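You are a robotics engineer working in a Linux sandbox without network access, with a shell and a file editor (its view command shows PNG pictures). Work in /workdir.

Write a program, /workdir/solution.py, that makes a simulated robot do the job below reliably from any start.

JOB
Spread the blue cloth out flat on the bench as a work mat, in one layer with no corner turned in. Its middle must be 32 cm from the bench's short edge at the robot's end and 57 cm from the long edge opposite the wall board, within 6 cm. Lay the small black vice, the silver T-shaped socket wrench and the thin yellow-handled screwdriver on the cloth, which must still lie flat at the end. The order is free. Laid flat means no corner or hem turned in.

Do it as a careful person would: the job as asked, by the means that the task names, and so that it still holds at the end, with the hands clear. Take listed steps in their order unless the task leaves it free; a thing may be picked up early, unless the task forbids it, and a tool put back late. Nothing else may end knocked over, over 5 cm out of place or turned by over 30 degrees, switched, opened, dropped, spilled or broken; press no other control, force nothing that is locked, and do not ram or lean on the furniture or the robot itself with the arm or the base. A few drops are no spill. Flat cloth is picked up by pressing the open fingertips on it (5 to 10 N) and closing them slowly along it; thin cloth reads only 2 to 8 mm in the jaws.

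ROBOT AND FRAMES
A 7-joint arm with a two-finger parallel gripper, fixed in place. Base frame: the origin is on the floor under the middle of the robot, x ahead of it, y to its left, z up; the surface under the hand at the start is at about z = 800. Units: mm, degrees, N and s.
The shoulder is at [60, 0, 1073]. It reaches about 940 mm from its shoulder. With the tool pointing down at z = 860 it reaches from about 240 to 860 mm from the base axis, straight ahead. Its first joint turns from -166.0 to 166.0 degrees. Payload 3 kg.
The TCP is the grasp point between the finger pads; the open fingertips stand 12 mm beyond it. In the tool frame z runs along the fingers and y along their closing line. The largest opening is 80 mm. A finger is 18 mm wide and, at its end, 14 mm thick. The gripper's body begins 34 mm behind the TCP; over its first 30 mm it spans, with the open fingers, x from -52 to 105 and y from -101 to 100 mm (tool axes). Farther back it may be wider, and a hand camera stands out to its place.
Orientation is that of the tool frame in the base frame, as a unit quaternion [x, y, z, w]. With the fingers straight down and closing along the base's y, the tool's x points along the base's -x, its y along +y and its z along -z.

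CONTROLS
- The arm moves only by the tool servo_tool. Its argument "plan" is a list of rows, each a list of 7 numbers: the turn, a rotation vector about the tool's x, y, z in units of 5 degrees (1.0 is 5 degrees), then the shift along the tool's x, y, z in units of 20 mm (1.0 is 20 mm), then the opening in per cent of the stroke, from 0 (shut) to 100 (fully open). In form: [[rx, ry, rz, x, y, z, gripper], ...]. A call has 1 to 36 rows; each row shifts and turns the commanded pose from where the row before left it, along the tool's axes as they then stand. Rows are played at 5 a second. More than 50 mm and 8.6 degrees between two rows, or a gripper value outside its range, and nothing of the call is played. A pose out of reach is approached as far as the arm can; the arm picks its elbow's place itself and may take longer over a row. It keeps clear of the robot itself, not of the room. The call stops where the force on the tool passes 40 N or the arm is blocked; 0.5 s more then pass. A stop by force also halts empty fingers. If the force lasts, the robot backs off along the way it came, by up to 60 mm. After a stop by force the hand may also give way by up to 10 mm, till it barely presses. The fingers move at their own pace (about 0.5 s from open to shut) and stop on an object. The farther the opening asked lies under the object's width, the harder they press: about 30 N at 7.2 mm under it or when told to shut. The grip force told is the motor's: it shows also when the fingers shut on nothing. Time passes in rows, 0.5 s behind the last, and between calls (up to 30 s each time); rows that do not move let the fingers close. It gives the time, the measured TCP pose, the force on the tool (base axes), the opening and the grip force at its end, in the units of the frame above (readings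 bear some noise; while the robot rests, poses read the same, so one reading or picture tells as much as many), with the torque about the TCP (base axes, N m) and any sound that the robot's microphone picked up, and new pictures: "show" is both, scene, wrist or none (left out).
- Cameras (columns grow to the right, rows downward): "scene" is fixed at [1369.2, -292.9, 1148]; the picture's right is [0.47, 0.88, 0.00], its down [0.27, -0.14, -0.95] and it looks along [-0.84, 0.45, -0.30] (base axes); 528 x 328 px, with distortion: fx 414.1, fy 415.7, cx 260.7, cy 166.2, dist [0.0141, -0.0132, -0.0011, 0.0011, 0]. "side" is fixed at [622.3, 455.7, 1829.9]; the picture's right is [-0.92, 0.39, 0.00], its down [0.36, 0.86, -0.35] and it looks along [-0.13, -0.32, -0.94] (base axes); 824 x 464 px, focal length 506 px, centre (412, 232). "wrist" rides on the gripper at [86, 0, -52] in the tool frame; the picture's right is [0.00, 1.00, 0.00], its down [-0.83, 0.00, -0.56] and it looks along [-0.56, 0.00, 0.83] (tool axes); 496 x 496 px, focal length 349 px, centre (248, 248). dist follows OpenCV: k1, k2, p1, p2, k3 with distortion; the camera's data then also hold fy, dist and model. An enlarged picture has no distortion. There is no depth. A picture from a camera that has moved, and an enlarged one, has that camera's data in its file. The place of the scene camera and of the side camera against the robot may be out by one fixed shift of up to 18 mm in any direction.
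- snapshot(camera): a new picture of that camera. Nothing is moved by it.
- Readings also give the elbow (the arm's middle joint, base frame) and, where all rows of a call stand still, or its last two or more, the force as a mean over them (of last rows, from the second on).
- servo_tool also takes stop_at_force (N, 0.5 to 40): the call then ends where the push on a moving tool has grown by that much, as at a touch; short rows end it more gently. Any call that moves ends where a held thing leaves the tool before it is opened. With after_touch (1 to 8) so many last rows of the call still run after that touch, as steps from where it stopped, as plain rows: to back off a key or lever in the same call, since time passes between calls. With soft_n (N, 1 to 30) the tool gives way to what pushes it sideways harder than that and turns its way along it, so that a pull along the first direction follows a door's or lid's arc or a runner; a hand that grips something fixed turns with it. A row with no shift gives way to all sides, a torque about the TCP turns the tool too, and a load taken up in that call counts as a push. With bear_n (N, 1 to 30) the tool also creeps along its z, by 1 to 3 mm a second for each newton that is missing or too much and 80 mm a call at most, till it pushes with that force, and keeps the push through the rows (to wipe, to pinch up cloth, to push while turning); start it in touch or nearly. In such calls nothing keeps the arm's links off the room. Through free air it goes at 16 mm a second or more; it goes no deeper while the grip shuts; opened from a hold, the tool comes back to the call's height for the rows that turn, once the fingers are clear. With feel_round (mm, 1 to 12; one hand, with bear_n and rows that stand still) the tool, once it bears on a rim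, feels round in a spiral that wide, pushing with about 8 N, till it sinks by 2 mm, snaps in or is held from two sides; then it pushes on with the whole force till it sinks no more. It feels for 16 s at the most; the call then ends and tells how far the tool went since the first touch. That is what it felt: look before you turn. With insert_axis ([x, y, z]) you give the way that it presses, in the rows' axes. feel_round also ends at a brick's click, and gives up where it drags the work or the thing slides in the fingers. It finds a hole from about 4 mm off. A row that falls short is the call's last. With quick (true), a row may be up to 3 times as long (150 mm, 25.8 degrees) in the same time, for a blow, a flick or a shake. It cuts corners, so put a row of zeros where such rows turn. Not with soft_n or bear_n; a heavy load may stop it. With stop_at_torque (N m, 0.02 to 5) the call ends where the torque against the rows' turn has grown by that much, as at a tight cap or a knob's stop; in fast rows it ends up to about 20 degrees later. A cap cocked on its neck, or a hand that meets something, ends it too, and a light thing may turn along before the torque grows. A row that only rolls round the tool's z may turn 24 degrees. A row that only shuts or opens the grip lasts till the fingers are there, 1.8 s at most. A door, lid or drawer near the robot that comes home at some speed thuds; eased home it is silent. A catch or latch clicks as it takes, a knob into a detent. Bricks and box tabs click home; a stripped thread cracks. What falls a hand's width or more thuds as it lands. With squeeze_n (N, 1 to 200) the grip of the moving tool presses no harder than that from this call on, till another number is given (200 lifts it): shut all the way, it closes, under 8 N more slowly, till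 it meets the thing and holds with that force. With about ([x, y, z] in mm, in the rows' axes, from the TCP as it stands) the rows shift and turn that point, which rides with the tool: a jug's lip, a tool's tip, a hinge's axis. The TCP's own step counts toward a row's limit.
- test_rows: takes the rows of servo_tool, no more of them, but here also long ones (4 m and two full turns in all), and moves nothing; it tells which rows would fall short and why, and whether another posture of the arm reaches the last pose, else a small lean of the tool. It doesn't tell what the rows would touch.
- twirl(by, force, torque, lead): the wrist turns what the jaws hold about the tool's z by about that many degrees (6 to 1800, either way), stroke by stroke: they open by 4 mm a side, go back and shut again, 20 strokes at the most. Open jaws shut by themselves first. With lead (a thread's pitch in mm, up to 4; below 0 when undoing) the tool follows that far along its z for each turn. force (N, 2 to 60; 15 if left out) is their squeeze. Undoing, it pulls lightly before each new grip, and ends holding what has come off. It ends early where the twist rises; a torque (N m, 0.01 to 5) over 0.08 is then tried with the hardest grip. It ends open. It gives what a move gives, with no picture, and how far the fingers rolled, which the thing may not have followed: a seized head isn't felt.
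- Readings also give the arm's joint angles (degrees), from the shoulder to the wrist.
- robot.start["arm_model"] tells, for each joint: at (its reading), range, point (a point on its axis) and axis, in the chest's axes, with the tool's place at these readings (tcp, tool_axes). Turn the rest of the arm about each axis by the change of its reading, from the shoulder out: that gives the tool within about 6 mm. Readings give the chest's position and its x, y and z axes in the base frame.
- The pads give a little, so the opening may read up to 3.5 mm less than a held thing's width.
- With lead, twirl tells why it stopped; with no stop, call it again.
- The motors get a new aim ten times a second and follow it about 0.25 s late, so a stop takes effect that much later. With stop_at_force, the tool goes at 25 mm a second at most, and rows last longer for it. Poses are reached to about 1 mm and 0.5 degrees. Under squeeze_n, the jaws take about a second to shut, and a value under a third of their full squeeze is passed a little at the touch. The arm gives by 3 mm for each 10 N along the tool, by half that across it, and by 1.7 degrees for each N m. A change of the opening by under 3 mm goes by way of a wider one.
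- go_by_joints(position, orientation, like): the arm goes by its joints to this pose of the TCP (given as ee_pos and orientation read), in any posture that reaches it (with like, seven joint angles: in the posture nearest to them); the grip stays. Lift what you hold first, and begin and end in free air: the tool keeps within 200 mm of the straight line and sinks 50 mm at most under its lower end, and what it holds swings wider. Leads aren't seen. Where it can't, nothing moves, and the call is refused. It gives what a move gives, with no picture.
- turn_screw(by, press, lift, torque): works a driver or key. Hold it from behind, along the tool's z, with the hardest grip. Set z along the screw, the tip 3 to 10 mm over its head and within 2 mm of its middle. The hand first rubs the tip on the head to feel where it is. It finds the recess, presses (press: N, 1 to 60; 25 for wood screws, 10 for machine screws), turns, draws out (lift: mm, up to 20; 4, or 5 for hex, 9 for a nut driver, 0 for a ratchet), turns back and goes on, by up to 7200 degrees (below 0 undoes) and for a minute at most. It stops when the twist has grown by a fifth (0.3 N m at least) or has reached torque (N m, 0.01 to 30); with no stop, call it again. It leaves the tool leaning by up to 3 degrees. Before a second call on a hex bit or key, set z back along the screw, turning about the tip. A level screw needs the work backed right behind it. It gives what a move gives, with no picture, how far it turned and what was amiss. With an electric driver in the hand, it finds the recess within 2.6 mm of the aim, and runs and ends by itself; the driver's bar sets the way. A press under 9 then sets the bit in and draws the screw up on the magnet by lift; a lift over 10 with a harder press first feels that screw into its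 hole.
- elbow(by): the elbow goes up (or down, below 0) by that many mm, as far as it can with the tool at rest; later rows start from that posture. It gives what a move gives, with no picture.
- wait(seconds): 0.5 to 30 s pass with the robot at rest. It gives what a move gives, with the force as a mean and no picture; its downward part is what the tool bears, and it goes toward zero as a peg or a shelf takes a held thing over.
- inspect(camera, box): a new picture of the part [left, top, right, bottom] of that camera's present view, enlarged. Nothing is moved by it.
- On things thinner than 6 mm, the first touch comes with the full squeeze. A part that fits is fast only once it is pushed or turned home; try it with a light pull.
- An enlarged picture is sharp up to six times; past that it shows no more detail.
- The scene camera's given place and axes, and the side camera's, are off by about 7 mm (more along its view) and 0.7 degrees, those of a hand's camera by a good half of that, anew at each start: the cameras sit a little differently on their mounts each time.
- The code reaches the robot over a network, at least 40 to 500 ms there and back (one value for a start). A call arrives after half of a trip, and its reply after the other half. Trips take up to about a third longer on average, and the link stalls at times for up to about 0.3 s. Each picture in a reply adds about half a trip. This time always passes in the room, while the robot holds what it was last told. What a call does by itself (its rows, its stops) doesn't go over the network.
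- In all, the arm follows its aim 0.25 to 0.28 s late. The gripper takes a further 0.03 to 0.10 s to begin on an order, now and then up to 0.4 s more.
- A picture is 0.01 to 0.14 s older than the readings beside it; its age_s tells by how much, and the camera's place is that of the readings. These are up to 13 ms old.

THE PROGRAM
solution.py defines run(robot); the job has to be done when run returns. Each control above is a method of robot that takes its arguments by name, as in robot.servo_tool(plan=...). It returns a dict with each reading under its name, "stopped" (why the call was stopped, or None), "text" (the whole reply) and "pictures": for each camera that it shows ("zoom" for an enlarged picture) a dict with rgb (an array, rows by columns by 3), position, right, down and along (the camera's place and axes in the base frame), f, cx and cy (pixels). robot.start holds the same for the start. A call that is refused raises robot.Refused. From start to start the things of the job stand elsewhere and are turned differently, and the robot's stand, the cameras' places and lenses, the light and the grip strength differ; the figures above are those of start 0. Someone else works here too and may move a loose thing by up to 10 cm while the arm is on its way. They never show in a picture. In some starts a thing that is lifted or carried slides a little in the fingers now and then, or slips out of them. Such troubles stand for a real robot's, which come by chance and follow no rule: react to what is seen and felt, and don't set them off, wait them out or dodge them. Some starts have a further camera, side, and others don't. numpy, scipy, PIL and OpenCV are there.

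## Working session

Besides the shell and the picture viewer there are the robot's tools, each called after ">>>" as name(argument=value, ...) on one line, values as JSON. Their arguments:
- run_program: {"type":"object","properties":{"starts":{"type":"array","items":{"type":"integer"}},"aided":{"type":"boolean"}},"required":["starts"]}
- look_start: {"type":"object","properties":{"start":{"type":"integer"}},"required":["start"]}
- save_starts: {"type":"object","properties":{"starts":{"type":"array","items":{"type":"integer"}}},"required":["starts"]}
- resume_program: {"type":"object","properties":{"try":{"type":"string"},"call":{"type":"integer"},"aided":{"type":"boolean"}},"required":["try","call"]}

Start 0 reads:
time_s: 0.0
ee_pos: [384.6, 295.6, 1110.9]
orientation: [0.0, 1.0, 0.0, 0.0]
wrist_force: [-0.1, 0.5, -0.1]
torque: [0.03, 0.0, 0.01]
gripper_width: 80.2
grasp_force: 0.0
joint angles: [41.8, -20.5, 0.5, 134.4, 0.2, 66.2, 42.2]
elbow: [33.5, -20.0, 1397.6]
chest position: [0.1, 0.0, 1072.9]
chest axes: [[1.0, 0.0, 0.0], [0.0, 1.0, 0.0], [0.0, 0.0, 1.0]]
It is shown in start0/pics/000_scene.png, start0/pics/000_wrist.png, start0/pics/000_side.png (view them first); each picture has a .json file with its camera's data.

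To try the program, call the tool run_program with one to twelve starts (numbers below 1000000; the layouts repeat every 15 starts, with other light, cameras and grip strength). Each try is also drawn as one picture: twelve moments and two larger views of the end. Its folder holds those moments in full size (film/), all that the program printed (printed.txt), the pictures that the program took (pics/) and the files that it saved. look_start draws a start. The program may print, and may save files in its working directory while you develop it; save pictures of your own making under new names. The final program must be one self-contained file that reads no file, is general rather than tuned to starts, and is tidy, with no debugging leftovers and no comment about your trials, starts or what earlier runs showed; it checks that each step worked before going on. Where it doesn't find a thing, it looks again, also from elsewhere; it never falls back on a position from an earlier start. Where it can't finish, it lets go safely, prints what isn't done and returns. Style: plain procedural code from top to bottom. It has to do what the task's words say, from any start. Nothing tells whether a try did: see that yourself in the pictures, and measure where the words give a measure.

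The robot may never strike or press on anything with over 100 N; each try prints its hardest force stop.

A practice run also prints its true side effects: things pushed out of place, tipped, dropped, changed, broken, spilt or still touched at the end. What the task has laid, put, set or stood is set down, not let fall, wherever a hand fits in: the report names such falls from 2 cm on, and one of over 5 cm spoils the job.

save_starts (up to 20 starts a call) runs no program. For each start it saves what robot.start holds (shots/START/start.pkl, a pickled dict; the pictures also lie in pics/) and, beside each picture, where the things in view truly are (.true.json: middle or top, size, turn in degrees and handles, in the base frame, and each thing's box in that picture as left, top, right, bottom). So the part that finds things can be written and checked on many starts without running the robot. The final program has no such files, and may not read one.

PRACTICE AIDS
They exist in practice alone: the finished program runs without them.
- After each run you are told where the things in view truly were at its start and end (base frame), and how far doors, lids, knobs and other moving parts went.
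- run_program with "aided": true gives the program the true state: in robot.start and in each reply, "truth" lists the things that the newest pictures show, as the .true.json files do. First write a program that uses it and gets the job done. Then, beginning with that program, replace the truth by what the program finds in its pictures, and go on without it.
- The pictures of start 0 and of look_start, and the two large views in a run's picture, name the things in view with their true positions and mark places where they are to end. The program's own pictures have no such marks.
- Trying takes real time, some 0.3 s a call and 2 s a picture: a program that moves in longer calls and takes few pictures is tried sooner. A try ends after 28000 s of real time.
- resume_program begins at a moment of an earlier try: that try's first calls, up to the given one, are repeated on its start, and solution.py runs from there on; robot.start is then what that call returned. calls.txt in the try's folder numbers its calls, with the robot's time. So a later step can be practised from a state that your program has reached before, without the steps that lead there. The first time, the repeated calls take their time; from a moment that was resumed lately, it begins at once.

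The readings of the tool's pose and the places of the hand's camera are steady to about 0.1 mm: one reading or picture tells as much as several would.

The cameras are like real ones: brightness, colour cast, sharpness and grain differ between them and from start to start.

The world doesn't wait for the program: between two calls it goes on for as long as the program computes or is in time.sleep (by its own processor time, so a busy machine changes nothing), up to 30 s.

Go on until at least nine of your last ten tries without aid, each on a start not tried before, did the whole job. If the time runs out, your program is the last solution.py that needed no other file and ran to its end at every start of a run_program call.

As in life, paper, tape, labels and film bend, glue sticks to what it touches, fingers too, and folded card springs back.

```bash
cd /workdir; ls -laR . | head -50; cat start0/pics/*.json; nproc; free -g; python3 -c "import cv2, scipy, numpy; print(cv2.__version__, scipy.__version__, numpy.__version__)"; python3 --version; pip list 2>/dev/null
```

```text
.:
total 16
drwxr-xr-x  4 agent agent 4096 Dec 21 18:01 .
drwxr-xr-x 22 root  root  4096 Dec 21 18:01 ..
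drwxr-xr-x  2 agent agent 4096 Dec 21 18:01 pics
drwxr-xr-x  3 agent agent 4096 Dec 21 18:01 start0

./pics:
total 8
drwxr-xr-x 2 agent agent 4096 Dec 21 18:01 .
drwxr-xr-x 4 agent agent 4096 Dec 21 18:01 ..

./start0:
total 12
drwxr-xr-x 3 agent agent 4096 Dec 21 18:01 .
drwxr-xr-x 4 agent agent 4096 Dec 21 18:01 ..
drwxr-xr-x 2 agent agent 4096 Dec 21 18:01 pics

./start0/pics:
total 968
drwxr-xr-x 2 agent agent   4096 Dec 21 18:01 .
drwxr-xr-x 3 agent agent   4096 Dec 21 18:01 ..
-rw-r--r-- 1 agent agent    276 Jan  1  1970 000_scene.json
-rw-r--r-- 1 agent agent 207985 Jan  1  1970 000_scene.png
-rw-r--r-- 1 agent agent    195 Jan  1  1970 000_side.json
-rw-r--r-- 1 agent agent 493631 Jan  1  1970 000_side.png
-rw-r--r-- 1 agent agent    192 Jan  1  1970 000_wrist.json
-rw-r--r-- 1 agent agent 266077 Jan  1  1970 000_wrist.png
{"position": [1369.2, -292.9, 1148.0], "right": [0.4715, 0.8819, 0.0], "down": [0.2651, -0.1417, -0.9537], "along": [-0.8411, 0.4497, -0.3006], "f": 414.1, "cx": 260.7, "cy": 166.2, "fy": 415.7, "dist": [0.0141, -0.0132, -0.0011, 0.0011, 0], "model": "radial", "age_s": 0.043}{"position": [622.3, 455.7, 1829.9], "right": [-0.9224, 0.3862, 0.0], "down": [0.362, 0.8647, -0.3483], "along": [-0.1345, -0.3212, -0.9374], "f": 506.5, "cx": 412.0, "cy": 232.0, "age_s": 0.043}{"position": [298.0, 296.0, 1163.2], "right": [0.0004, 1.0, 0.001], "down": [0.8274, -0.0009, 0.5616], "along": [0.5616, 0.0006, -0.8274], "f": 349.1, "cx": 248.0, "cy": 248.0, "age_s": 0.034}2
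               total        used        free      shared  buff/cache   available
Mem:               3           0           3           0           0           3
Swap:              0           0           0
4.12.0 1.16.1 2.3.5
Python 3.13.15
```

View /workdir/start0/pics/000_scene.png

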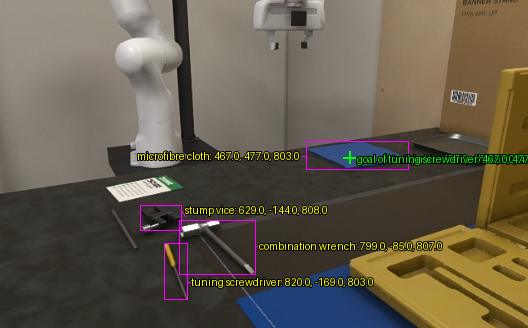

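View /workdir/start0/pics/000_wrist.png

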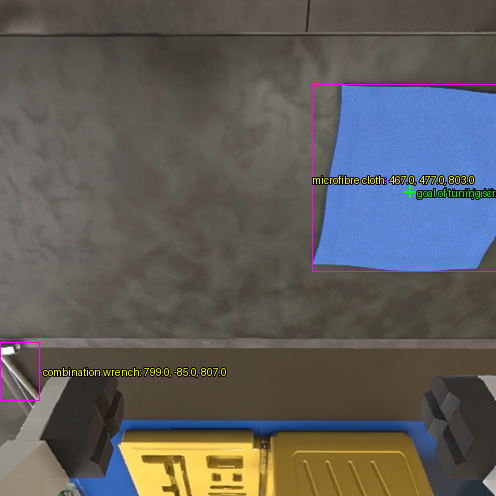

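View /workdir/start0/pics/000_side.png

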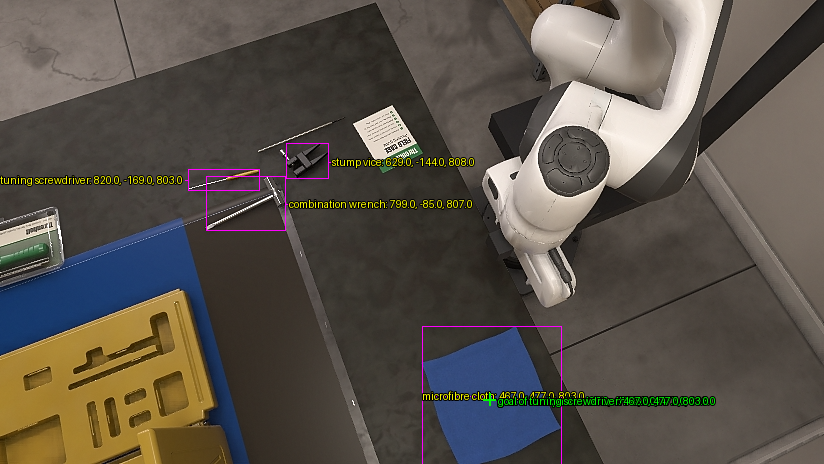

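>>> save_starts(starts=[0,1,2,3,4,5,6,7,8,9,10,11,12,13,14])

```text
shots/0: start.pkl, pics/000_scene.true.json, pics/000_wrist.true.json, pics/000_side.true.json
shots/1: start.pkl, pics/000_scene.true.json, pics/000_wrist.true.json, pics/000_side.true.json
shots/2: start.pkl, pics/000_scene.true.json, pics/000_wrist.true.json, pics/000_side.true.json
shots/3: start.pkl, pics/000_scene.true.json, pics/000_wrist.true.json, pics/000_side.true.json
shots/4: start.pkl, pics/000_scene.true.json, pics/000_wrist.true.json, pics/000_side.true.json
shots/5: start.pkl, pics/000_scene.true.json, pics/000_wrist.true.json, pics/000_side.true.json
shots/6: start.pkl, pics/000_scene.true.json, pics/000_wrist.true.json, pics/000_side.true.json
shots/7: start.pkl, pics/000_scene.true.json, pics/000_wrist.true.json, pics/000_side.true.json
shots/8: start.pkl, pics/000_scene.true.json, pics/000_wrist.true.json, pics/000_side.true.json
shots/9: start.pkl, pics/000_scene.true.json, pics/000_wrist.true.json, pics/000_side.true.json
shots/10: start.pkl, pics/000_scene.true.json, pics/000_wrist.true.json, pics/000_side.true.json
shots/11: start.pkl, pics/000_scene.true.json, pics/000_wrist.true.json, pics/000_side.true.json
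shots/12: start.pkl, pics/000_scene.true.json, pics/000_wrist.true.json, pics/000_side.true.json
shots/13: start.pkl, pics/000_scene.true.json, pics/000_wrist.true.json, pics/000_side.true.json
shots/14: start.pkl, pics/000_scene.true.json, pics/000_wrist.true.json, pics/000_side.true.json
```

>>> look_start(start=1)

```text
time_s: 0.0
ee_pos: [416.3, 308.8, 1070.9]
orientation: [0.0, 1.0, 0.0, 0.0]
wrist_force: [0.4, -0.7, -0.5]
torque: [0.02, 0.0, -0.02]
gripper_width: 79.9
grasp_force: 0.1
joint angles: [39.6, -12.9, 1.2, 133.0, 0.3, 59.8, 40.6]
elbow: [65.7, 8.2, 1398.1]
chest position: [0.1, 0.1, 1073.1]
chest axes: [[1.0, 0.0, 0.0], [0.0, 1.0, 0.0], [0.0, 0.0, 1.0]]
pictures: runs/002_start1/pics/000_scene.png, runs/002_start1/pics/000_wrist.png, runs/002_start1/pics/000_side.png
```

```bash
cd /workdir; ls -R shots/0 runs; for c in scene wrist side; do cat shots/0/pics/000_$c.true.json; echo; done; python3 -c "
import pickle
d=pickle.load(open('shots/0/start.pkl','rb'))
for k,v in d.items():
    if k=='pictures':
        for c,p in v.items(): print(c,{a:(b.shape if a=='rgb' else b) for a,b in p.items()})
    else: print(k,repr(v))
"
```

```text
runs:
002_start1

runs/002_start1:
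pics

runs/002_start1/pics:
000_scene.json
000_scene.png
000_side.json
000_side.png
000_wrist.json
000_wrist.png

shots/0:
pics
start.pkl

shots/0/pics:
000_scene.json
000_scene.png
000_scene.true.json
000_side.json
000_side.png
000_side.true.json
000_wrist.json
000_wrist.png
000_wrist.true.json
{"time_s": 0.0, "things": [{"name": "microfibre cloth", "centre": [467.0, 477.0, 803.0], "corners": [[366.0, 580.0, 804.0], [360.0, 374.0, 803.0], [564.0, 368.0, 803.0], [571.0, 574.0, 803.0]], "top_z": 804.0, "box": [306, 141, 408, 169]}, {"name": "bench left side", "top": [640.0, 50.0, 800.0], "size": [540.0, 580.0], "yaw": 0.0}, {"name": "stump vice", "centre": [629.0, -144.0, 808.0], "size": [44.0, 90.0, 16.0], "yaw": -74.0, "tilt": 0, "foot_top_z": [800.0, 816.0], "box": [140, 205, 181, 230]}, {"name": "combination wrench", "centre": [799.0, -85.0, 807.0], "size": [177.0, 72.0, 21.0], "yaw": 6.0, "tilt": 4, "foot_top_z": [791.0, 823.0], "box": [179, 220, 255, 274]}, {"name": "tuning screwdriver", "centre": [820.0, -169.0, 803.0], "size": [160.0, 8.0, 8.0], "yaw": -5.0, "tilt": 23, "foot_top_z": [799.0, 808.0], "box": [164, 243, 187, 299]}]}
{"time_s": 0.0, "things": [{"name": "microfibre cloth", "centre": [467.0, 477.0, 803.0], "corners": [[366.0, 580.0, 804.0], [360.0, 374.0, 803.0], [564.0, 368.0, 803.0], [571.0, 574.0, 803.0]], "top_z": 804.0, "box": [312, 84, 496, 271]}, {"name": "bench left side", "top": [640.0, 50.0, 800.0], "size": [540.0, 580.0], "yaw": 0.0}, {"name": "stump vice", "centre": [629.0, -144.0, 808.0], "size": [44.0, 90.0, 16.0], "yaw": -74.0, "tilt": 0, "foot_top_z": [800.0, 816.0]}, {"name": "combination wrench", "centre": [799.0, -85.0, 807.0], "size": [177.0, 72.0, 21.0], "yaw": 6.0, "tilt": 4, "foot_top_z": [791.0, 823.0], "box": [0, 342, 39, 400]},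 {"name": "tuning screwdriver", "centre": [820.0, -169.0, 803.0], "size": [160.0, 8.0, 8.0], "yaw": -5.0, "tilt": 23, "foot_top_z": [799.0, 808.0]}]}
{"time_s": 0.0, "things": [{"name": "microfibre cloth", "centre": [467.0, 477.0, 803.0], "corners": [[366.0, 580.0, 804.0], [360.0, 374.0, 803.0], [564.0, 368.0, 803.0], [571.0, 574.0, 803.0]], "top_z": 804.0, "box": [422, 326, 561, 464]}, {"name": "bench left side", "top": [640.0, 50.0, 800.0], "size": [540.0, 580.0], "yaw": 0.0}, {"name": "stump vice", "centre": [629.0, -144.0, 808.0], "size": [44.0, 90.0, 16.0], "yaw": -74.0, "tilt": 0, "foot_top_z": [800.0, 816.0], "box": [286, 143, 328, 178]}, {"name": "combination wrench", "centre": [799.0, -85.0, 807.0], "size": [177.0, 72.0, 21.0], "yaw": 6.0, "tilt": 4, "foot_top_z": [791.0, 823.0], "box": [206, 176, 285, 230]}, {"name": "tuning screwdriver", "centre": [820.0, -169.0, 803.0], "size": [160.0, 8.0, 8.0], "yaw": -5.0, "tilt": 23, "foot_top_z": [799.0, 808.0], "box": [188, 169, 259, 190]}]}
stopped None
text 'time_s: 0.0\nee_pos: [384.6, 295.6, 1110.9]\norientation: [0.0, 1.0, 0.0, 0.0]\nwrist_force: [-0.1, 0.5, -0.1]\ntorque: [0.03, 0.0, 0.01]\ngripper_width: 80.2\ngrasp_force: 0.0\njoint angles: [41.8, -20.5, 0.5, 134.4, 0.2, 66.2, 42.2]\nelbow: [33.5, -20.0, 1397.6]\nchest position: [0.1, 0.0, 1072.9]\nchest axes: [[1.0, 0.0, 0.0], [0.0, 1.0, 0.0], [0.0, 0.0, 1.0]]'
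time_s 0.0
ee_pos [384.6, 295.6, 1110.9]
orientation [0.0, 1.0, 0.0, 0.0]
wrist_force [-0.1, 0.5, -0.1]
torque [0.03, 0.0, 0.01]
gripper_width 80.2
grasp_force 0.0
joint angles [41.8, -20.5, 0.5, 134.4, 0.2, 66.2, 42.2]
elbow [33.5, -20.0, 1397.6]
chest position [0.1, 0.0, 1072.9]
chest axes [[1.0, 0.0, 0.0], [0.0, 1.0, 0.0], [0.0, 0.0, 1.0]]
scene {'position': array([1369.2, -292.9, 1148. ]), 'right': array([0.4715, 0.8819, 0.    ]), 'down': array([ 0.2651, -0.1417, -0.9537]), 'along': array([-0.8411,  0.4497, -0.3006]), 'f': 414.1, 'cx': 260.7, 'cy': 166.2, 'fy': 415.7, 'dist': array([ 0.0141, -0.0132, -0.0011,  0.0011,  0.    ]), 'model': 'radial', 'age_s': 0.043, 'rgb': (328, 528, 3)}
wrist {'position': array([ 298. ,  296. , 1163.2]), 'right': array([4.e-04, 1.e+00, 1.e-03]), 'down': array([ 0.8274, -0.0009,  0.5616]), 'along': array([ 5.616e-01,  6.000e-04, -8.274e-01]), 'f': 349.1, 'cx': 248.0, 'cy': 248.0, 'age_s': 0.034, 'rgb': (496, 496, 3)}
side {'position': array([ 622.3,  455.7, 1829.9]), 'right': array([-0.9224,  0.3862,  0.    ]), 'down': array([ 0.362 ,  0.8647, -0.3483]), 'along': array([-0.1345, -0.3212, -0.9374]), 'f': 506.5, 'cx': 412.0, 'cy': 232.0, 'age_s': 0.043, 'rgb': (464, 824, 3)}
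arm_model {'at': [41.81, -20.51, 0.46, 134.35, 0.18, 66.16, 42.17], 'range': [[-164.0, 164.0], [-99.0, 99.0], [-164.0, 164.0], [6.0, 174.0], [-164.0, 164.0], [-33.0, 179.0], [-209.0, 119.0]], 'point': [[60.0, 0.0, 0.0], [60.0, 0.0, 0.0], [-22.5, -73.8, 296.0], [34.6, -21.8, 324.9], [319.4, 236.6, 245.1], [319.4, 236.6, 245.1], [384.7, 295.7, 138.1]], 'axis': [[0.0, 0.0, 1.0], [-0.6667, 0.7453, 0.0], [-0.2612, -0.2336, 0.9366], [-0.6723, 0.7403, -0.0028], [0.6779, 0.6141, -0.4042], [-0.6714, 0.7411, 0.0], [0.0, 0.0, -1.0]], 'slides': [False, False, False, False, False, False, False], 'tcp': [384.7, 295.7, 38.1], 'tool_axes': [[-1.0, 0.0, 0.0], [-0.0001, 1.0, 0.0], [0.0, 0.0, -1.0]]}
```

View /workdir/runs/002_start1/pics/000_side.png

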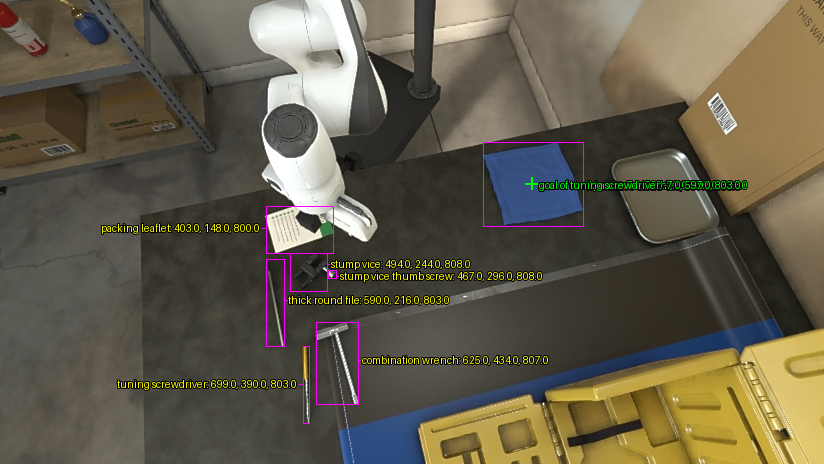

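```bash
cd /workdir; mkdir -p dev; cat > dev/mont.py <<'E'
import pickle,numpy as np,cv2,sys,json
def sheet(ims,cols):
    h=max(i.shape[0] for i in ims);w=max(i.shape[1] for i in ims)
    rows=(len(ims)+cols-1)//cols
    S=np.zeros((rows*h,cols*w,3),np.uint8)
    for k,i in enumerate(ims): S[k//cols*h:k//cols*h+i.shape[0],k%cols*w:k%cols*w+i.shape[1]]=i
    return S
if __name__=='__main__':
  for cam,cols in (('side',2),('scene',3),('wrist',4)):
    ims=[]
    for s in range(15):
        d=pickle.load(open(f'shots/{s}/start.pkl','rb'))
        if cam not in d['pictures']: continue
        im=d['pictures'][cam]['rgb'][:,:,::-1].copy()
        cv2.putText(im,str(s),(5,25),0,0.9,(0,255,0),2); ims.append(im)
    n={'side':6,'scene':9,'wrist':8}[cam]
    for j in range(0,len(ims),n): cv2.imwrite(f'dev/m_{cam}{j//n}.png',sheet(ims[j:j+n],cols))
  for s in range(15):
    d=pickle.load(open(f'shots/{s}/start.pkl','rb'))
    print(s,d['ee_pos'],d['orientation'],d['chest position'],{c:(p['rgb'].shape,p['position'].tolist(),p['f']) for c,p in d['pictures'].items()})
    seen={}
    for c in d['pictures']:
        for t in json.load(open(f'shots/{s}/pics/000_{c}.true.json'))['things']:
            t.pop('box',None); seen[t['name']]=t
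    for t in seen.values(): print('    ',t)
E
python3 dev/mont.py; ls dev
```

```text
0 [384.6, 295.6, 1110.9] [0.0, 1.0, 0.0, 0.0] [0.1, 0.0, 1072.9] {'scene': ((328, 528, 3), [1369.2, -292.9, 1148.0], 414.1), 'wrist': ((496, 496, 3), [298.0, 296.0, 1163.2], 349.1), 'side': ((464, 824, 3), [622.3, 455.7, 1829.9], 506.5)}
     {'name': 'microfibre cloth', 'centre': [467.0, 477.0, 803.0], 'corners': [[366.0, 580.0, 804.0], [360.0, 374.0, 803.0], [564.0, 368.0, 803.0], [571.0, 574.0, 803.0]], 'top_z': 804.0}
     {'name': 'bench left side', 'top': [640.0, 50.0, 800.0], 'size': [540.0, 580.0], 'yaw': 0.0}
     {'name': 'stump vice', 'centre': [629.0, -144.0, 808.0], 'size': [44.0, 90.0, 16.0], 'yaw': -74.0, 'tilt': 0, 'foot_top_z': [800.0, 816.0]}
     {'name': 'combination wrench', 'centre': [799.0, -85.0, 807.0], 'size': [177.0, 72.0, 21.0], 'yaw': 6.0, 'tilt': 4, 'foot_top_z': [791.0, 823.0]}
     {'name': 'tuning screwdriver', 'centre': [820.0, -169.0, 803.0], 'size': [160.0, 8.0, 8.0], 'yaw': -5.0, 'tilt': 23, 'foot_top_z': [799.0, 808.0]}
1 [416.3, 308.8, 1070.9] [0.0, 1.0, 0.0, 0.0] [0.1, 0.1, 1073.1] {'scene': ((328, 528, 3), [1188.1, 235.8, 1235.3], 407.7), 'wrist': ((496, 496, 3), [330.4, 308.9, 1122.8], 349.1), 'side': ((464, 824, 3), [611.4, 608.7, 1834.8], 440.7)}
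     {'name': 'microfibre cloth', 'centre': [-7.0, 597.0, 803.0], 'corners': [[-151.0, 598.0, 804.0], [-10.0, 448.0, 803.0], [138.0, 589.0, 803.0], [-3.0, 739.0, 803.0]], 'top_z': 804.0}
     {'name': 'bench left side', 'top': [417.0, 417.0, 800.0], 'size': [540.0, 580.0], 'yaw': 45.0}
     {'name': 'stump vice', 'centre': [494.0, 244.0, 808.0], 'size': [44.0, 90.0, 16.0], 'yaw': 82.0, 'tilt': 0, 'foot_top_z': [800.0, 816.0]}
     {'name': 'combination wrench', 'centre': [625.0, 434.0, 807.0], 'size': [177.0, 72.0, 21.0], 'yaw': 51.0, 'tilt': 4, 'foot_top_z': [791.0, 823.0]}
     {'name': 'tuning screwdriver', 'centre': [699.0, 390.0, 803.0], 'size': [160.0, 8.0, 8.0], 'yaw': 40.0, 'tilt': 23, 'foot_top_z': [799.0, 808.0]}
     {'name': 'stump vice thumb screw', 'centre': [467.0, 296.0, 808.0], 'handles': [[467.0, 297.0, 808.0]], 'moves': 'turns', 'axis': [0.14, 0.99, 0.0], 'pivot': [462.0, 264.0, 808.0], 'now': -0.0, 'shut_open': [-3600.0, 0.0]}
     {'name': 'stump vice spindle', 'centre': [464.0, 274.0, 808.0], 'moves': 'slides', 'axis': [-0.14, -0.99, 0.0], 'now': 0.0, 'shut_open': [0.0, 12.0]}
     {'name': 'packing leaflet', 'centre': [403.0, 148.0, 800.0], 'corners': [[377.0, 235.0, 800.0], [312.0, 153.0, 800.0], [429.0, 62.0, 800.0], [494.0, 144.0, 800.0]], 'top_z': 802.0}
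     {'name': 'thick round file', 'centre': [590.0, 216.0, 803.0], 'size': [216.0, 6.0, 6.0], 'yaw': 48.0, 'tilt': 23, 'foot_top_z': [799.0, 806.0]}
2 [133.4, 503.5, 1081.0] [0.0, 1.0, 0.0, 0.0] [0.0, 0.1, 1073.0] {'scene': ((328, 528, 3), [1024.0, -155.6, 1157.2], 438.8), 'wrist': ((496, 496, 3), [47.1, 503.0, 1133.1], 349.1), 'side': ((464, 824, 3), [140.3, 581.8, 1868.7], 545.7)}
     {'name': 'microfibre cloth', 'centre': [-7.0, 597.0, 803.0], 'corners': [[-151.0, 598.0, 804.0], [-10.0, 448.0, 803.0], [138.0, 588.0, 803.0], [-3.0, 739.0, 803.0]], 'top_z': 804.0}
     {'name': 'bench left side', 'top': [417.0, 417.0, 800.0], 'size': [540.0, 580.0], 'yaw': 45.0}
     {'name': 'stump vice', 'centre': [428.0, 370.0, 808.0], 'size': [44.0, 90.0, 16.0], 'yaw': 40.0, 'tilt': 0, 'foot_top_z': [800.0, 816.0]}
     {'name': 'combination wrench', 'centre': [625.0, 434.0, 807.0], 'size': [177.0, 72.0, 21.0], 'yaw': 51.0, 'tilt': 4, 'foot_top_z': [791.0, 823.0]}
     {'name': 'tuning screwdriver', 'centre': [699.0, 390.0, 803.0], 'size': [160.0, 8.0, 8.0], 'yaw': 40.0, 'tilt': 23, 'foot_top_z': [799.0, 808.0]}
     {'name': 'stump vice spindle', 'centre': [425.0, 412.0, 808.0], 'moves': 'slides', 'axis': [-0.76, -0.65, 0.0], 'now': 0.0, 'shut_open': [0.0, 12.0]}
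     {'name': 'stump vice thumb screw', 'centre': [442.0, 426.0, 808.0], 'handles': [[443.0, 427.0, 808.0]], 'moves': 'turns', 'axis': [0.76, 0.65, 0.0], 'pivot': [418.0, 406.0, 808.0], 'now': -0.0, 'shut_open': [-3600.0, 0.0]}
3 [182.3, 471.7, 1061.4] [0.0, 1.0, 0.0, 0.0] [0.2, 0.0, 1073.0] {'scene': ((328, 528, 3), [1203.6, 10.0, 1206.6], 438.8), 'wrist': ((496, 496, 3), [96.8, 471.7, 1112.2], 349.1), 'side': ((464, 824, 3), [256.0, 502.4, 1896.0], 379.8)}
     {'name': 'microfibre cloth', 'centre': [99.0, 632.0, 803.0], 'corners': [[-45.0, 634.0, 804.0], [96.0, 483.0, 803.0], [244.0, 624.0, 803.0], [103.0, 774.0, 803.0]], 'top_z': 804.0}
     {'name': 'bench left side', 'top': [523.0, 453.0, 800.0], 'size': [540.0, 580.0], 'yaw': 45.0}
     {'name': 'stump vice', 'centre': [577.0, 321.0, 808.0], 'size': [44.0, 90.0, 16.0], 'yaw': 92.0, 'tilt': 0, 'foot_top_z': [800.0, 816.0]}
     {'name': 'combination wrench', 'centre': [731.0, 469.0, 807.0], 'size': [177.0, 72.0, 21.0], 'yaw': 51.0, 'tilt': 4, 'foot_top_z': [791.0, 823.0]}
     {'name': 'tuning screwdriver', 'centre': [805.0, 425.0, 803.0], 'size': [160.0, 8.0, 8.0], 'yaw': 40.0, 'tilt': 23, 'foot_top_z': [799.0, 808.0]}
4 [338.2, 446.0, 1080.6] [0.0, 1.0, 0.0, 0.0] [0.0, -0.1, 1073.1] {'scene': ((328, 528, 3), [1150.3, 868.6, 1187.7], 419.1), 'wrist': ((496, 496, 3), [251.3, 446.1, 1132.4], 349.1), 'side': ((464, 824, 3), [420.5, 307.5, 1891.0], 471.3)}
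     {'name': 'microfibre cloth', 'centre': [28.0, 632.0, 803.0], 'corners': [[-116.0, 634.0, 804.0], [25.0, 483.0, 803.0], [174.0, 624.0, 803.0], [33.0, 774.0, 803.0]], 'top_z': 804.0}
     {'name': 'bench left side', 'top': [453.0, 453.0, 800.0], 'size': [540.0, 580.0], 'yaw': 45.0}
     {'name': 'stump vice', 'centre': [488.0, 309.0, 808.0], 'size': [44.0, 90.0, 16.0], 'yaw': 25.0, 'tilt': 0, 'foot_top_z': [800.0, 816.0]}
     {'name': 'combination wrench', 'centre': [660.0, 469.0, 807.0], 'size': [177.0, 72.0, 21.0], 'yaw': 51.0, 'tilt': 4, 'foot_top_z': [791.0, 823.0]}
     {'name': 'tuning screwdriver', 'centre': [735.0, 425.0, 803.0], 'size': [160.0, 8.0, 8.0], 'yaw': 40.0, 'tilt': 23, 'foot_top_z': [799.0, 808.0]}
     {'name': 'stump vice spindle', 'centre': [496.0, 350.0, 808.0], 'moves': 'slides', 'axis': [-0.9, -0.43, 0.0], 'now': 0.0, 'shut_open': [0.0, 12.0]}
     {'name': 'stump vice thumb screw', 'centre': [516.0, 360.0, 808.0], 'handles': [[517.0, 360.0, 808.0]], 'moves': 'turns', 'axis': [0.9, 0.43, 0.0], 'pivot': [487.0, 346.0, 808.0], 'now': -0.0, 'shut_open': [-3600.0, 0.0]}
     {'name': 'packing leaflet', 'centre': [438.0, 184.0, 800.0], 'corners': [[412.0, 271.0, 800.0], [348.0, 188.0, 800.0], [464.0, 97.0, 800.0], [529.0, 180.0, 800.0]], 'top_z': 802.0}
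     {'name': 'thick round file', 'centre': [625.0, 252.0, 803.0], 'size': [216.0, 6.0, 6.0], 'yaw': 48.0, 'tilt': 23, 'foot_top_z': [799.0, 806.0]}
5 [504.5, -46.5, 1120.0] [0.0, 1.0, 0.0, 0.0] [0.2, 0.0, 1073.0] {'scene': ((328, 528, 3), [-225.9, -934.7, 1240.4], 430.2), 'wrist': ((496, 496, 3), [418.1, -46.1, 1172.0], 349.1), 'side': ((464, 824, 3), [731.7, -255.8, 1845.3], 473.3)}
     {'name': 'microfibre cloth', 'centre': [597.0, 8.0, 803.0], 'corners': [[598.0, 151.0, 804.0], [448.0, 10.0, 803.0], [589.0, -138.0, 803.0], [739.0, 3.0, 803.0]], 'top_z': 804.0}
     {'name': 'bench left side', 'top': [417.0, -417.0, 800.0], 'size': [540.0, 580.0], 'yaw': -45.0}
     {'name': 'stump vice', 'centre': [360.0, -494.0, 808.0], 'size': [44.0, 90.0, 16.0], 'yaw': -18.0, 'tilt': 0, 'foot_top_z': [800.0, 816.0]}
     {'name': 'combination wrench', 'centre': [434.0, -625.0, 807.0], 'size': [177.0, 72.0, 21.0], 'yaw': -39.0, 'tilt': 4, 'foot_top_z': [791.0, 823.0]}
     {'name': 'tuning screwdriver', 'centre': [390.0, -699.0, 803.0], 'size': [160.0, 8.0, 8.0], 'yaw': -50.0, 'tilt': 23, 'foot_top_z': [799.0, 808.0]}
6 [395.2, 214.0, 1066.4] [0.0, 1.0, 0.0, 0.0] [-0.1, -0.1, 1072.9] {'scene': ((328, 528, 3), [1240.8, 497.4, 1196.2], 393.8), 'wrist': ((496, 496, 3), [308.3, 213.6, 1118.3], 349.1), 'side': ((464, 824, 3), [388.5, 637.6, 1884.0], 457.9)}
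     {'name': 'microfibre cloth', 'centre': [28.0, 703.0, 803.0], 'corners': [[-116.0, 704.0, 804.0], [25.0, 554.0, 803.0], [174.0, 695.0, 803.0], [33.0, 845.0, 803.0]], 'top_z': 804.0}
     {'name': 'bench left side', 'top': [453.0, 523.0, 800.0], 'size': [540.0, 580.0], 'yaw': 45.0}
     {'name': 'stump vice', 'centre': [484.0, 385.0, 808.0], 'size': [44.0, 90.0, 16.0], 'yaw': -12.0, 'tilt': 0, 'foot_top_z': [800.0, 816.0]}
     {'name': 'combination wrench', 'centre': [660.0, 540.0, 807.0], 'size': [177.0, 72.0, 21.0], 'yaw': 51.0, 'tilt': 4, 'foot_top_z': [791.0, 823.0]}
     {'name': 'tuning screwdriver', 'centre': [735.0, 496.0, 803.0], 'size': [160.0, 8.0, 8.0], 'yaw': 40.0, 'tilt': 23, 'foot_top_z': [799.0, 808.0]}
     {'name': 'packing leaflet', 'centre': [438.0, 254.0, 800.0], 'corners': [[412.0, 341.0, 800.0], [348.0, 259.0, 800.0], [464.0, 168.0, 800.0], [529.0, 250.0, 800.0]], 'top_z': 802.0}
     {'name': 'stump vice spindle', 'centre': [515.0, 413.0, 808.0], 'moves': 'slides', 'axis': [-0.98, 0.21, 0.0], 'now': 0.0, 'shut_open': [0.0, 12.0]}
     {'name': 'stump vice thumb screw', 'centre': [537.0, 408.0, 808.0], 'handles': [[538.0, 408.0, 808.0]], 'moves': 'turns', 'axis': [0.98, -0.21, 0.0], 'pivot': [506.0, 415.0, 808.0], 'now': -0.0, 'shut_open': [-3600.0, 0.0]}
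     {'name': 'thick round file', 'centre': [625.0, 322.0, 803.0], 'size': [216.0, 6.0, 6.0], 'yaw': 48.0, 'tilt': 23, 'foot_top_z': [799.0, 806.0]}
7 [338.0, -244.2, 1075.4] [0.0, 1.0, 0.0, 0.0] [-0.0, 0.1, 1073.1] {'scene': ((328, 528, 3), [1424.2, -138.4, 1256.9], 406.5), 'wrist': ((496, 496, 3), [252.0, -244.1, 1127.3], 349.1), 'side': ((464, 824, 3), [279.2, 217.5, 1847.0], 380.9)}
     {'name': 'microfibre cloth', 'centre': [467.0, 427.0, 803.0], 'corners': [[366.0, 530.0, 804.0], [360.0, 324.0, 803.0], [564.0, 318.0, 803.0], [571.0, 524.0, 803.0]], 'top_z': 804.0}
     {'name': 'bench left side', 'top': [640.0, 0.0, 800.0], 'size': [540.0, 580.0], 'yaw': 0.0}
     {'name': 'stump vice', 'centre': [562.0, -104.0, 808.0], 'size': [44.0, 90.0, 16.0], 'yaw': -60.0, 'tilt': 0, 'foot_top_z': [800.0, 816.0]}
     {'name': 'combination wrench', 'centre': [799.0, -135.0, 807.0], 'size': [177.0, 72.0, 21.0], 'yaw': 6.0, 'tilt': 4, 'foot_top_z': [791.0, 823.0]}
     {'name': 'tuning screwdriver', 'centre': [820.0, -219.0, 803.0], 'size': [160.0, 8.0, 8.0], 'yaw': -5.0, 'tilt': 23, 'foot_top_z': [799.0, 808.0]}
     {'name': 'packing leaflet', 'centre': [440.0, -180.0, 800.0], 'corners': [[483.0, -100.0, 800.0], [379.0, -113.0, 800.0], [397.0, -260.0, 800.0], [501.0, -247.0, 800.0]], 'top_z': 802.0}
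     {'name': 'stump vice spindle', 'centre': [604.0, -108.0, 808.0], 'moves': 'slides', 'axis': [-0.5, 0.86, 0.0], 'now': 0.0, 'shut_open': [0.0, 12.0]}
     {'name': 'thick round file', 'centre': [620.0, -264.0, 803.0], 'size': [216.0, 6.0, 6.0], 'yaw': 3.0, 'tilt': 23, 'foot_top_z': [799.0, 806.0]}
     {'name': 'stump vice thumb screw', 'centre': [615.0, -127.0, 808.0], 'handles': [[615.0, -128.0, 808.0]], 'moves': 'turns', 'axis': [0.5, -0.86, 0.0], 'pivot': [599.0, -99.0, 808.0], 'now': -0.0, 'shut_open': [-3600.0, 0.0]}
8 [475.3, 96.5, 1045.0] [0.0, 1.0, 0.0, 0.0] [0.1, 0.1, 1073.1] {'scene': ((328, 528, 3), [1575.4, 537.2, 1226.9], 438.8), 'wrist': ((496, 496, 3), [389.5, 96.8, 1096.7], 349.1), 'side': ((464, 824, 3), [563.6, 617.5, 1859.4], 426.7)}
     {'name': 'microfibre cloth', 'centre': [-7.0, 668.0, 803.0], 'corners': [[-151.0, 669.0, 804.0], [-10.0, 519.0, 803.0], [138.0, 659.0, 803.0], [-3.0, 810.0, 803.0]], 'top_z': 804.0}
     {'name': 'bench left side', 'top': [417.0, 488.0, 800.0], 'size': [540.0, 580.0], 'yaw': 45.0}
     {'name': 'stump vice', 'centre': [493.0, 374.0, 808.0], 'size': [44.0, 90.0, 16.0], 'yaw': 91.0, 'tilt': 0, 'foot_top_z': [800.0, 816.0]}
     {'name': 'combination wrench', 'centre': [625.0, 505.0, 807.0], 'size': [177.0, 72.0, 21.0], 'yaw': 51.0, 'tilt': 4, 'foot_top_z': [791.0, 823.0]}
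     {'name': 'tuning screwdriver', 'centre': [699.0, 461.0, 803.0], 'size': [160.0, 8.0, 8.0], 'yaw': 40.0, 'tilt': 23, 'foot_top_z': [799.0, 808.0]}
     {'name': 'packing leaflet', 'centre': [403.0, 219.0, 800.0], 'corners': [[377.0, 306.0, 800.0], [312.0, 223.0, 800.0], [429.0, 132.0, 800.0], [494.0, 215.0, 800.0]], 'top_z': 802.0}
     {'name': 'thick round file', 'centre': [590.0, 287.0, 803.0], 'size': [216.0, 6.0, 6.0], 'yaw': 48.0, 'tilt': 23, 'foot_top_z': [799.0, 806.0]}
     {'name': 'stump vice thumb screw', 'centre': [458.0, 421.0, 808.0], 'handles': [[458.0, 422.0, 808.0]], 'moves': 'turns', 'axis': [-0.01, 1.0, 0.0], 'pivot': [459.0, 389.0, 808.0], 'now': -0.0, 'shut_open': [-3600.0, 0.0]}
9 [153.3, 401.8, 1081.6] [0.0, 1.0, 0.0, 0.0] [-0.1, -0.1, 1073.0] {'scene': ((328, 528, 3), [943.2, 1030.1, 1255.0], 425.7), 'wrist': ((496, 496, 3), [67.2, 401.5, 1133.8], 349.1), 'side': ((464, 824, 3), [435.1, 501.1, 1887.8], 426.9)}
     {'name': 'microfibre cloth', 'centre': [-7.0, 597.0, 803.0], 'corners': [[-151.0, 598.0, 804.0], [-10.0, 448.0, 803.0], [138.0, 588.0, 803.0], [-3.0, 739.0, 803.0]], 'top_z': 804.0}
     {'name': 'bench left side', 'top': [417.0, 417.0, 800.0], 'size': [540.0, 580.0], 'yaw': 45.0}
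     {'name': 'stump vice', 'centre': [421.0, 399.0, 808.0], 'size': [44.0, 90.0, 16.0], 'yaw': 85.0, 'tilt': 0, 'foot_top_z': [800.0, 816.0]}
     {'name': 'combination wrench', 'centre': [625.0, 434.0, 807.0], 'size': [177.0, 72.0, 21.0], 'yaw': 51.0, 'tilt': 4, 'foot_top_z': [791.0, 823.0]}
     {'name': 'tuning screwdriver', 'centre': [699.0, 390.0, 803.0], 'size': [160.0, 8.0, 8.0], 'yaw': 40.0, 'tilt': 23, 'foot_top_z': [799.0, 808.0]}
     {'name': 'stump vice spindle', 'centre': [389.0, 427.0, 808.0], 'moves': 'slides', 'axis': [-0.08, -1.0, 0.0], 'now': 0.0, 'shut_open': [0.0, 12.0]}
     {'name': 'stump vice thumb screw', 'centre': [391.0, 448.0, 808.0], 'handles': [[391.0, 449.0, 808.0]], 'moves': 'turns', 'axis': [0.08, 1.0, 0.0], 'pivot': [388.0, 417.0, 808.0], 'now': -0.0, 'shut_open': [-3600.0, 0.0]}
10 [217.1, 339.4, 1062.0] [0.0, 1.0, 0.0, 0.0] [-0.0, 0.0, 1073.1] {'scene': ((328, 528, 3), [1163.3, 701.0, 1219.4], 397.6), 'wrist': ((496, 496, 3), [131.0, 339.5, 1114.0], 349.1), 'side': ((464, 824, 3), [222.3, 228.5, 1882.1], 540.5)}
     {'name': 'microfibre cloth', 'centre': [-7.0, 597.0, 803.0], 'corners': [[-151.0, 598.0, 804.0], [-10.0, 448.0, 803.0], [138.0, 588.0, 803.0], [-3.0, 739.0, 803.0]], 'top_z': 804.0}
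     {'name': 'bench left side', 'top': [417.0, 417.0, 800.0], 'size': [540.0, 580.0], 'yaw': 45.0}
     {'name': 'stump vice', 'centre': [462.0, 255.0, 808.0], 'size': [44.0, 90.0, 16.0], 'yaw': -10.0, 'tilt': 0, 'foot_top_z': [800.0, 816.0]}
     {'name': 'combination wrench', 'centre': [625.0, 434.0, 807.0], 'size': [177.0, 72.0, 21.0], 'yaw': 51.0, 'tilt': 4, 'foot_top_z': [791.0, 823.0]}
     {'name': 'tuning screwdriver', 'centre': [699.0, 390.0, 803.0], 'size': [160.0, 8.0, 8.0], 'yaw': 40.0, 'tilt': 23, 'foot_top_z': [799.0, 808.0]}
     {'name': 'packing leaflet', 'centre': [403.0, 148.0, 800.0], 'corners': [[377.0, 235.0, 800.0], [312.0, 153.0, 800.0], [429.0, 61.0, 800.0], [494.0, 144.0, 800.0]], 'top_z': 802.0}
     {'name': 'stump vice spindle', 'centre': [492.0, 285.0, 808.0], 'moves': 'slides', 'axis': [-0.99, 0.17, 0.0], 'now': 0.0, 'shut_open': [0.0, 12.0]}
     {'name': 'stump vice thumb screw', 'centre': [514.0, 281.0, 808.0], 'handles': [[515.0, 281.0, 808.0]], 'moves': 'turns', 'axis': [0.99, -0.17, 0.0], 'pivot': [482.0, 286.0, 808.0], 'now': -0.0, 'shut_open': [-3600.0, 0.0]}
11 [388.5, 133.2, 1120.9] [0.0, 1.0, 0.0, 0.0] [0.3, -0.1, 1073.1] {'scene': ((328, 528, 3), [1219.7, 761.8, 1202.7], 409.3), 'wrist': ((496, 496, 3), [302.3, 132.5, 1173.0], 349.1), 'side': ((464, 824, 3), [458.0, 692.5, 1868.2], 461.2)}
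     {'name': 'microfibre cloth', 'centre': [63.0, 597.0, 803.0], 'corners': [[-80.0, 598.0, 804.0], [60.0, 448.0, 803.0], [209.0, 589.0, 803.0], [68.0, 739.0, 803.0]], 'top_z': 804.0}
     {'name': 'bench left side', 'top': [488.0, 417.0, 800.0], 'size': [540.0, 580.0], 'yaw': 45.0}
     {'name': 'stump vice', 'centre': [619.0, 295.0, 808.0], 'size': [44.0, 90.0, 16.0], 'yaw': 11.0, 'tilt': 0, 'foot_top_z': [800.0, 816.0]}
     {'name': 'combination wrench', 'centre': [696.0, 434.0, 807.0], 'size': [177.0, 72.0, 21.0], 'yaw': 51.0, 'tilt': 4, 'foot_top_z': [791.0, 823.0]}
     {'name': 'tuning screwdriver', 'centre': [770.0, 390.0, 803.0], 'size': [160.0, 8.0, 8.0], 'yaw': 40.0, 'tilt': 23, 'foot_top_z': [799.0, 808.0]}
     {'name': 'packing leaflet', 'centre': [474.0, 148.0, 800.0], 'corners': [[448.0, 235.0, 800.0], [383.0, 153.0, 800.0], [500.0, 62.0, 800.0], [564.0, 144.0, 800.0]], 'top_z': 802.0}
     {'name': 'thick round file', 'centre': [660.0, 216.0, 803.0], 'size': [216.0, 6.0, 6.0], 'yaw': 48.0, 'tilt': 23, 'foot_top_z': [799.0, 806.0]}
     {'name': 'stump vice spindle', 'centre': [637.0, 333.0, 808.0], 'moves': 'slides', 'axis': [-0.98, -0.19, 0.0], 'now': 0.0, 'shut_open': [0.0, 12.0]}
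12 [424.4, 34.3, 1052.8] [0.0, 1.0, 0.0, 0.0] [-0.1, 0.0, 1073.0] {'scene': ((328, 528, 3), [1279.1, 187.4, 1212.2], 413.0), 'wrist': ((496, 496, 3), [338.1, 34.1, 1104.5], 349.1), 'side': ((464, 824, 3), [739.2, 569.4, 1842.7], 414.4)}
     {'name': 'microfibre cloth', 'centre': [99.0, 632.0, 803.0], 'corners': [[-45.0, 634.0, 804.0], [96.0, 483.0, 803.0], [245.0, 624.0, 803.0], [104.0, 774.0, 803.0]], 'top_z': 804.0}
     {'name': 'bench left side', 'top': [523.0, 452.0, 800.0], 'size': [540.0, 580.0], 'yaw': 45.0}
     {'name': 'stump vice', 'centre': [479.0, 375.0, 808.0], 'size': [44.0, 90.0, 16.0], 'yaw': -33.0, 'tilt': 0, 'foot_top_z': [800.0, 816.0]}
     {'name': 'combination wrench', 'centre': [731.0, 469.0, 807.0], 'size': [177.0, 72.0, 21.0], 'yaw': 51.0, 'tilt': 4, 'foot_top_z': [791.0, 823.0]}
     {'name': 'tuning screwdriver', 'centre': [805.0, 425.0, 803.0], 'size': [160.0, 8.0, 8.0], 'yaw': 40.0, 'tilt': 23, 'foot_top_z': [799.0, 808.0]}
     {'name': 'packing leaflet', 'centre': [509.0, 184.0, 800.0], 'corners': [[483.0, 271.0, 800.0], [419.0, 188.0, 800.0], [535.0, 97.0, 800.0], [600.0, 180.0, 800.0]], 'top_z': 802.0}
     {'name': 'stump vice thumb screw', 'centre': [537.0, 378.0, 808.0], 'handles': [[538.0, 377.0, 808.0]], 'moves': 'turns', 'axis': [0.84, -0.55, 0.0], 'pivot': [510.0, 395.0, 808.0], 'now': -0.0, 'shut_open': [-3600.0, 0.0]}
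     {'name': 'thick round file', 'centre': [696.0, 252.0, 803.0], 'size': [216.0, 6.0, 6.0], 'yaw': 48.0, 'tilt': 23, 'foot_top_z': [799.0, 806.0]}
13 [322.5, 457.5, 1075.3] [0.0, 1.0, 0.0, 0.0] [-0.2, -0.1, 1072.9] {'scene': ((328, 528, 3), [1037.6, 917.3, 1307.6], 421.3), 'wrist': ((496, 496, 3), [235.4, 457.9, 1127.2], 349.1), 'side': ((464, 824, 3), [551.6, 724.4, 2198.4], 637.4)}
     {'name': 'microfibre cloth', 'centre': [28.0, 562.0, 803.0], 'corners': [[-116.0, 563.0, 804.0], [25.0, 413.0, 803.0], [174.0, 553.0, 803.0], [33.0, 703.0, 803.0]], 'top_z': 804.0}
     {'name': 'bench left side', 'top': [453.0, 382.0, 800.0], 'size': [540.0, 580.0], 'yaw': 45.0}
     {'name': 'stump vice', 'centre': [507.0, 248.0, 808.0], 'size': [44.0, 90.0, 16.0], 'yaw': 50.0, 'tilt': 0, 'foot_top_z': [800.0, 816.0]}
     {'name': 'combination wrench', 'centre': [660.0, 399.0, 807.0], 'size': [177.0, 72.0, 21.0], 'yaw': 51.0, 'tilt': 4, 'foot_top_z': [791.0, 823.0]}
     {'name': 'tuning screwdriver', 'centre': [735.0, 355.0, 803.0], 'size': [160.0, 8.0, 8.0], 'yaw': 40.0, 'tilt': 23, 'foot_top_z': [799.0, 808.0]}
     {'name': 'stump vice thumb screw', 'centre': [510.0, 306.0, 808.0], 'handles': [[511.0, 307.0, 808.0]], 'moves': 'turns', 'axis': [0.64, 0.77, 0.0], 'pivot': [490.0, 281.0, 808.0], 'now': -0.0, 'shut_open': [-3600.0, 0.0]}
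     {'name': 'stump vice spindle', 'centre': [496.0, 289.0, 808.0], 'moves': 'slides', 'axis': [-0.64, -0.77, 0.0], 'now': 0.0, 'shut_open': [0.0, 12.0]}
14 [36.7, 398.2, 1121.5] [0.0, 1.0, 0.0, 0.0] [0.0, -0.2, 1072.9] {'scene': ((328, 528, 3), [1182.2, 204.0, 1347.7], 360.8), 'wrist': ((496, 496, 3), [-49.1, 398.1, 1173.6], 349.1), 'side': ((464, 824, 3), [194.7, 531.3, 1887.9], 573.3)}
     {'name': 'microfibre cloth', 'centre': [28.0, 562.0, 803.0], 'corners': [[-116.0, 563.0, 804.0], [25.0, 413.0, 803.0], [174.0, 553.0, 803.0], [33.0, 703.0, 803.0]], 'top_z': 804.0}
     {'name': 'bench left side', 'top': [453.0, 382.0, 800.0], 'size': [540.0, 580.0], 'yaw': 45.0}
     {'name': 'stump vice', 'centre': [479.0, 250.0, 808.0], 'size': [44.0, 90.0, 16.0], 'yaw': 28.0, 'tilt': 0, 'foot_top_z': [800.0, 816.0]}
     {'name': 'combination wrench', 'centre': [660.0, 399.0, 807.0], 'size': [177.0, 72.0, 21.0], 'yaw': 51.0, 'tilt': 4, 'foot_top_z': [791.0, 823.0]}
     {'name': 'tuning screwdriver', 'centre': [735.0, 354.0, 803.0], 'size': [160.0, 8.0, 8.0], 'yaw': 40.0, 'tilt': 23, 'foot_top_z': [799.0, 808.0]}
m_scene0.png
m_scene1.png
m_side0.png
m_side1.png
m_side2.png
m_wrist0.png
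m_wrist1.png
mont.py
```

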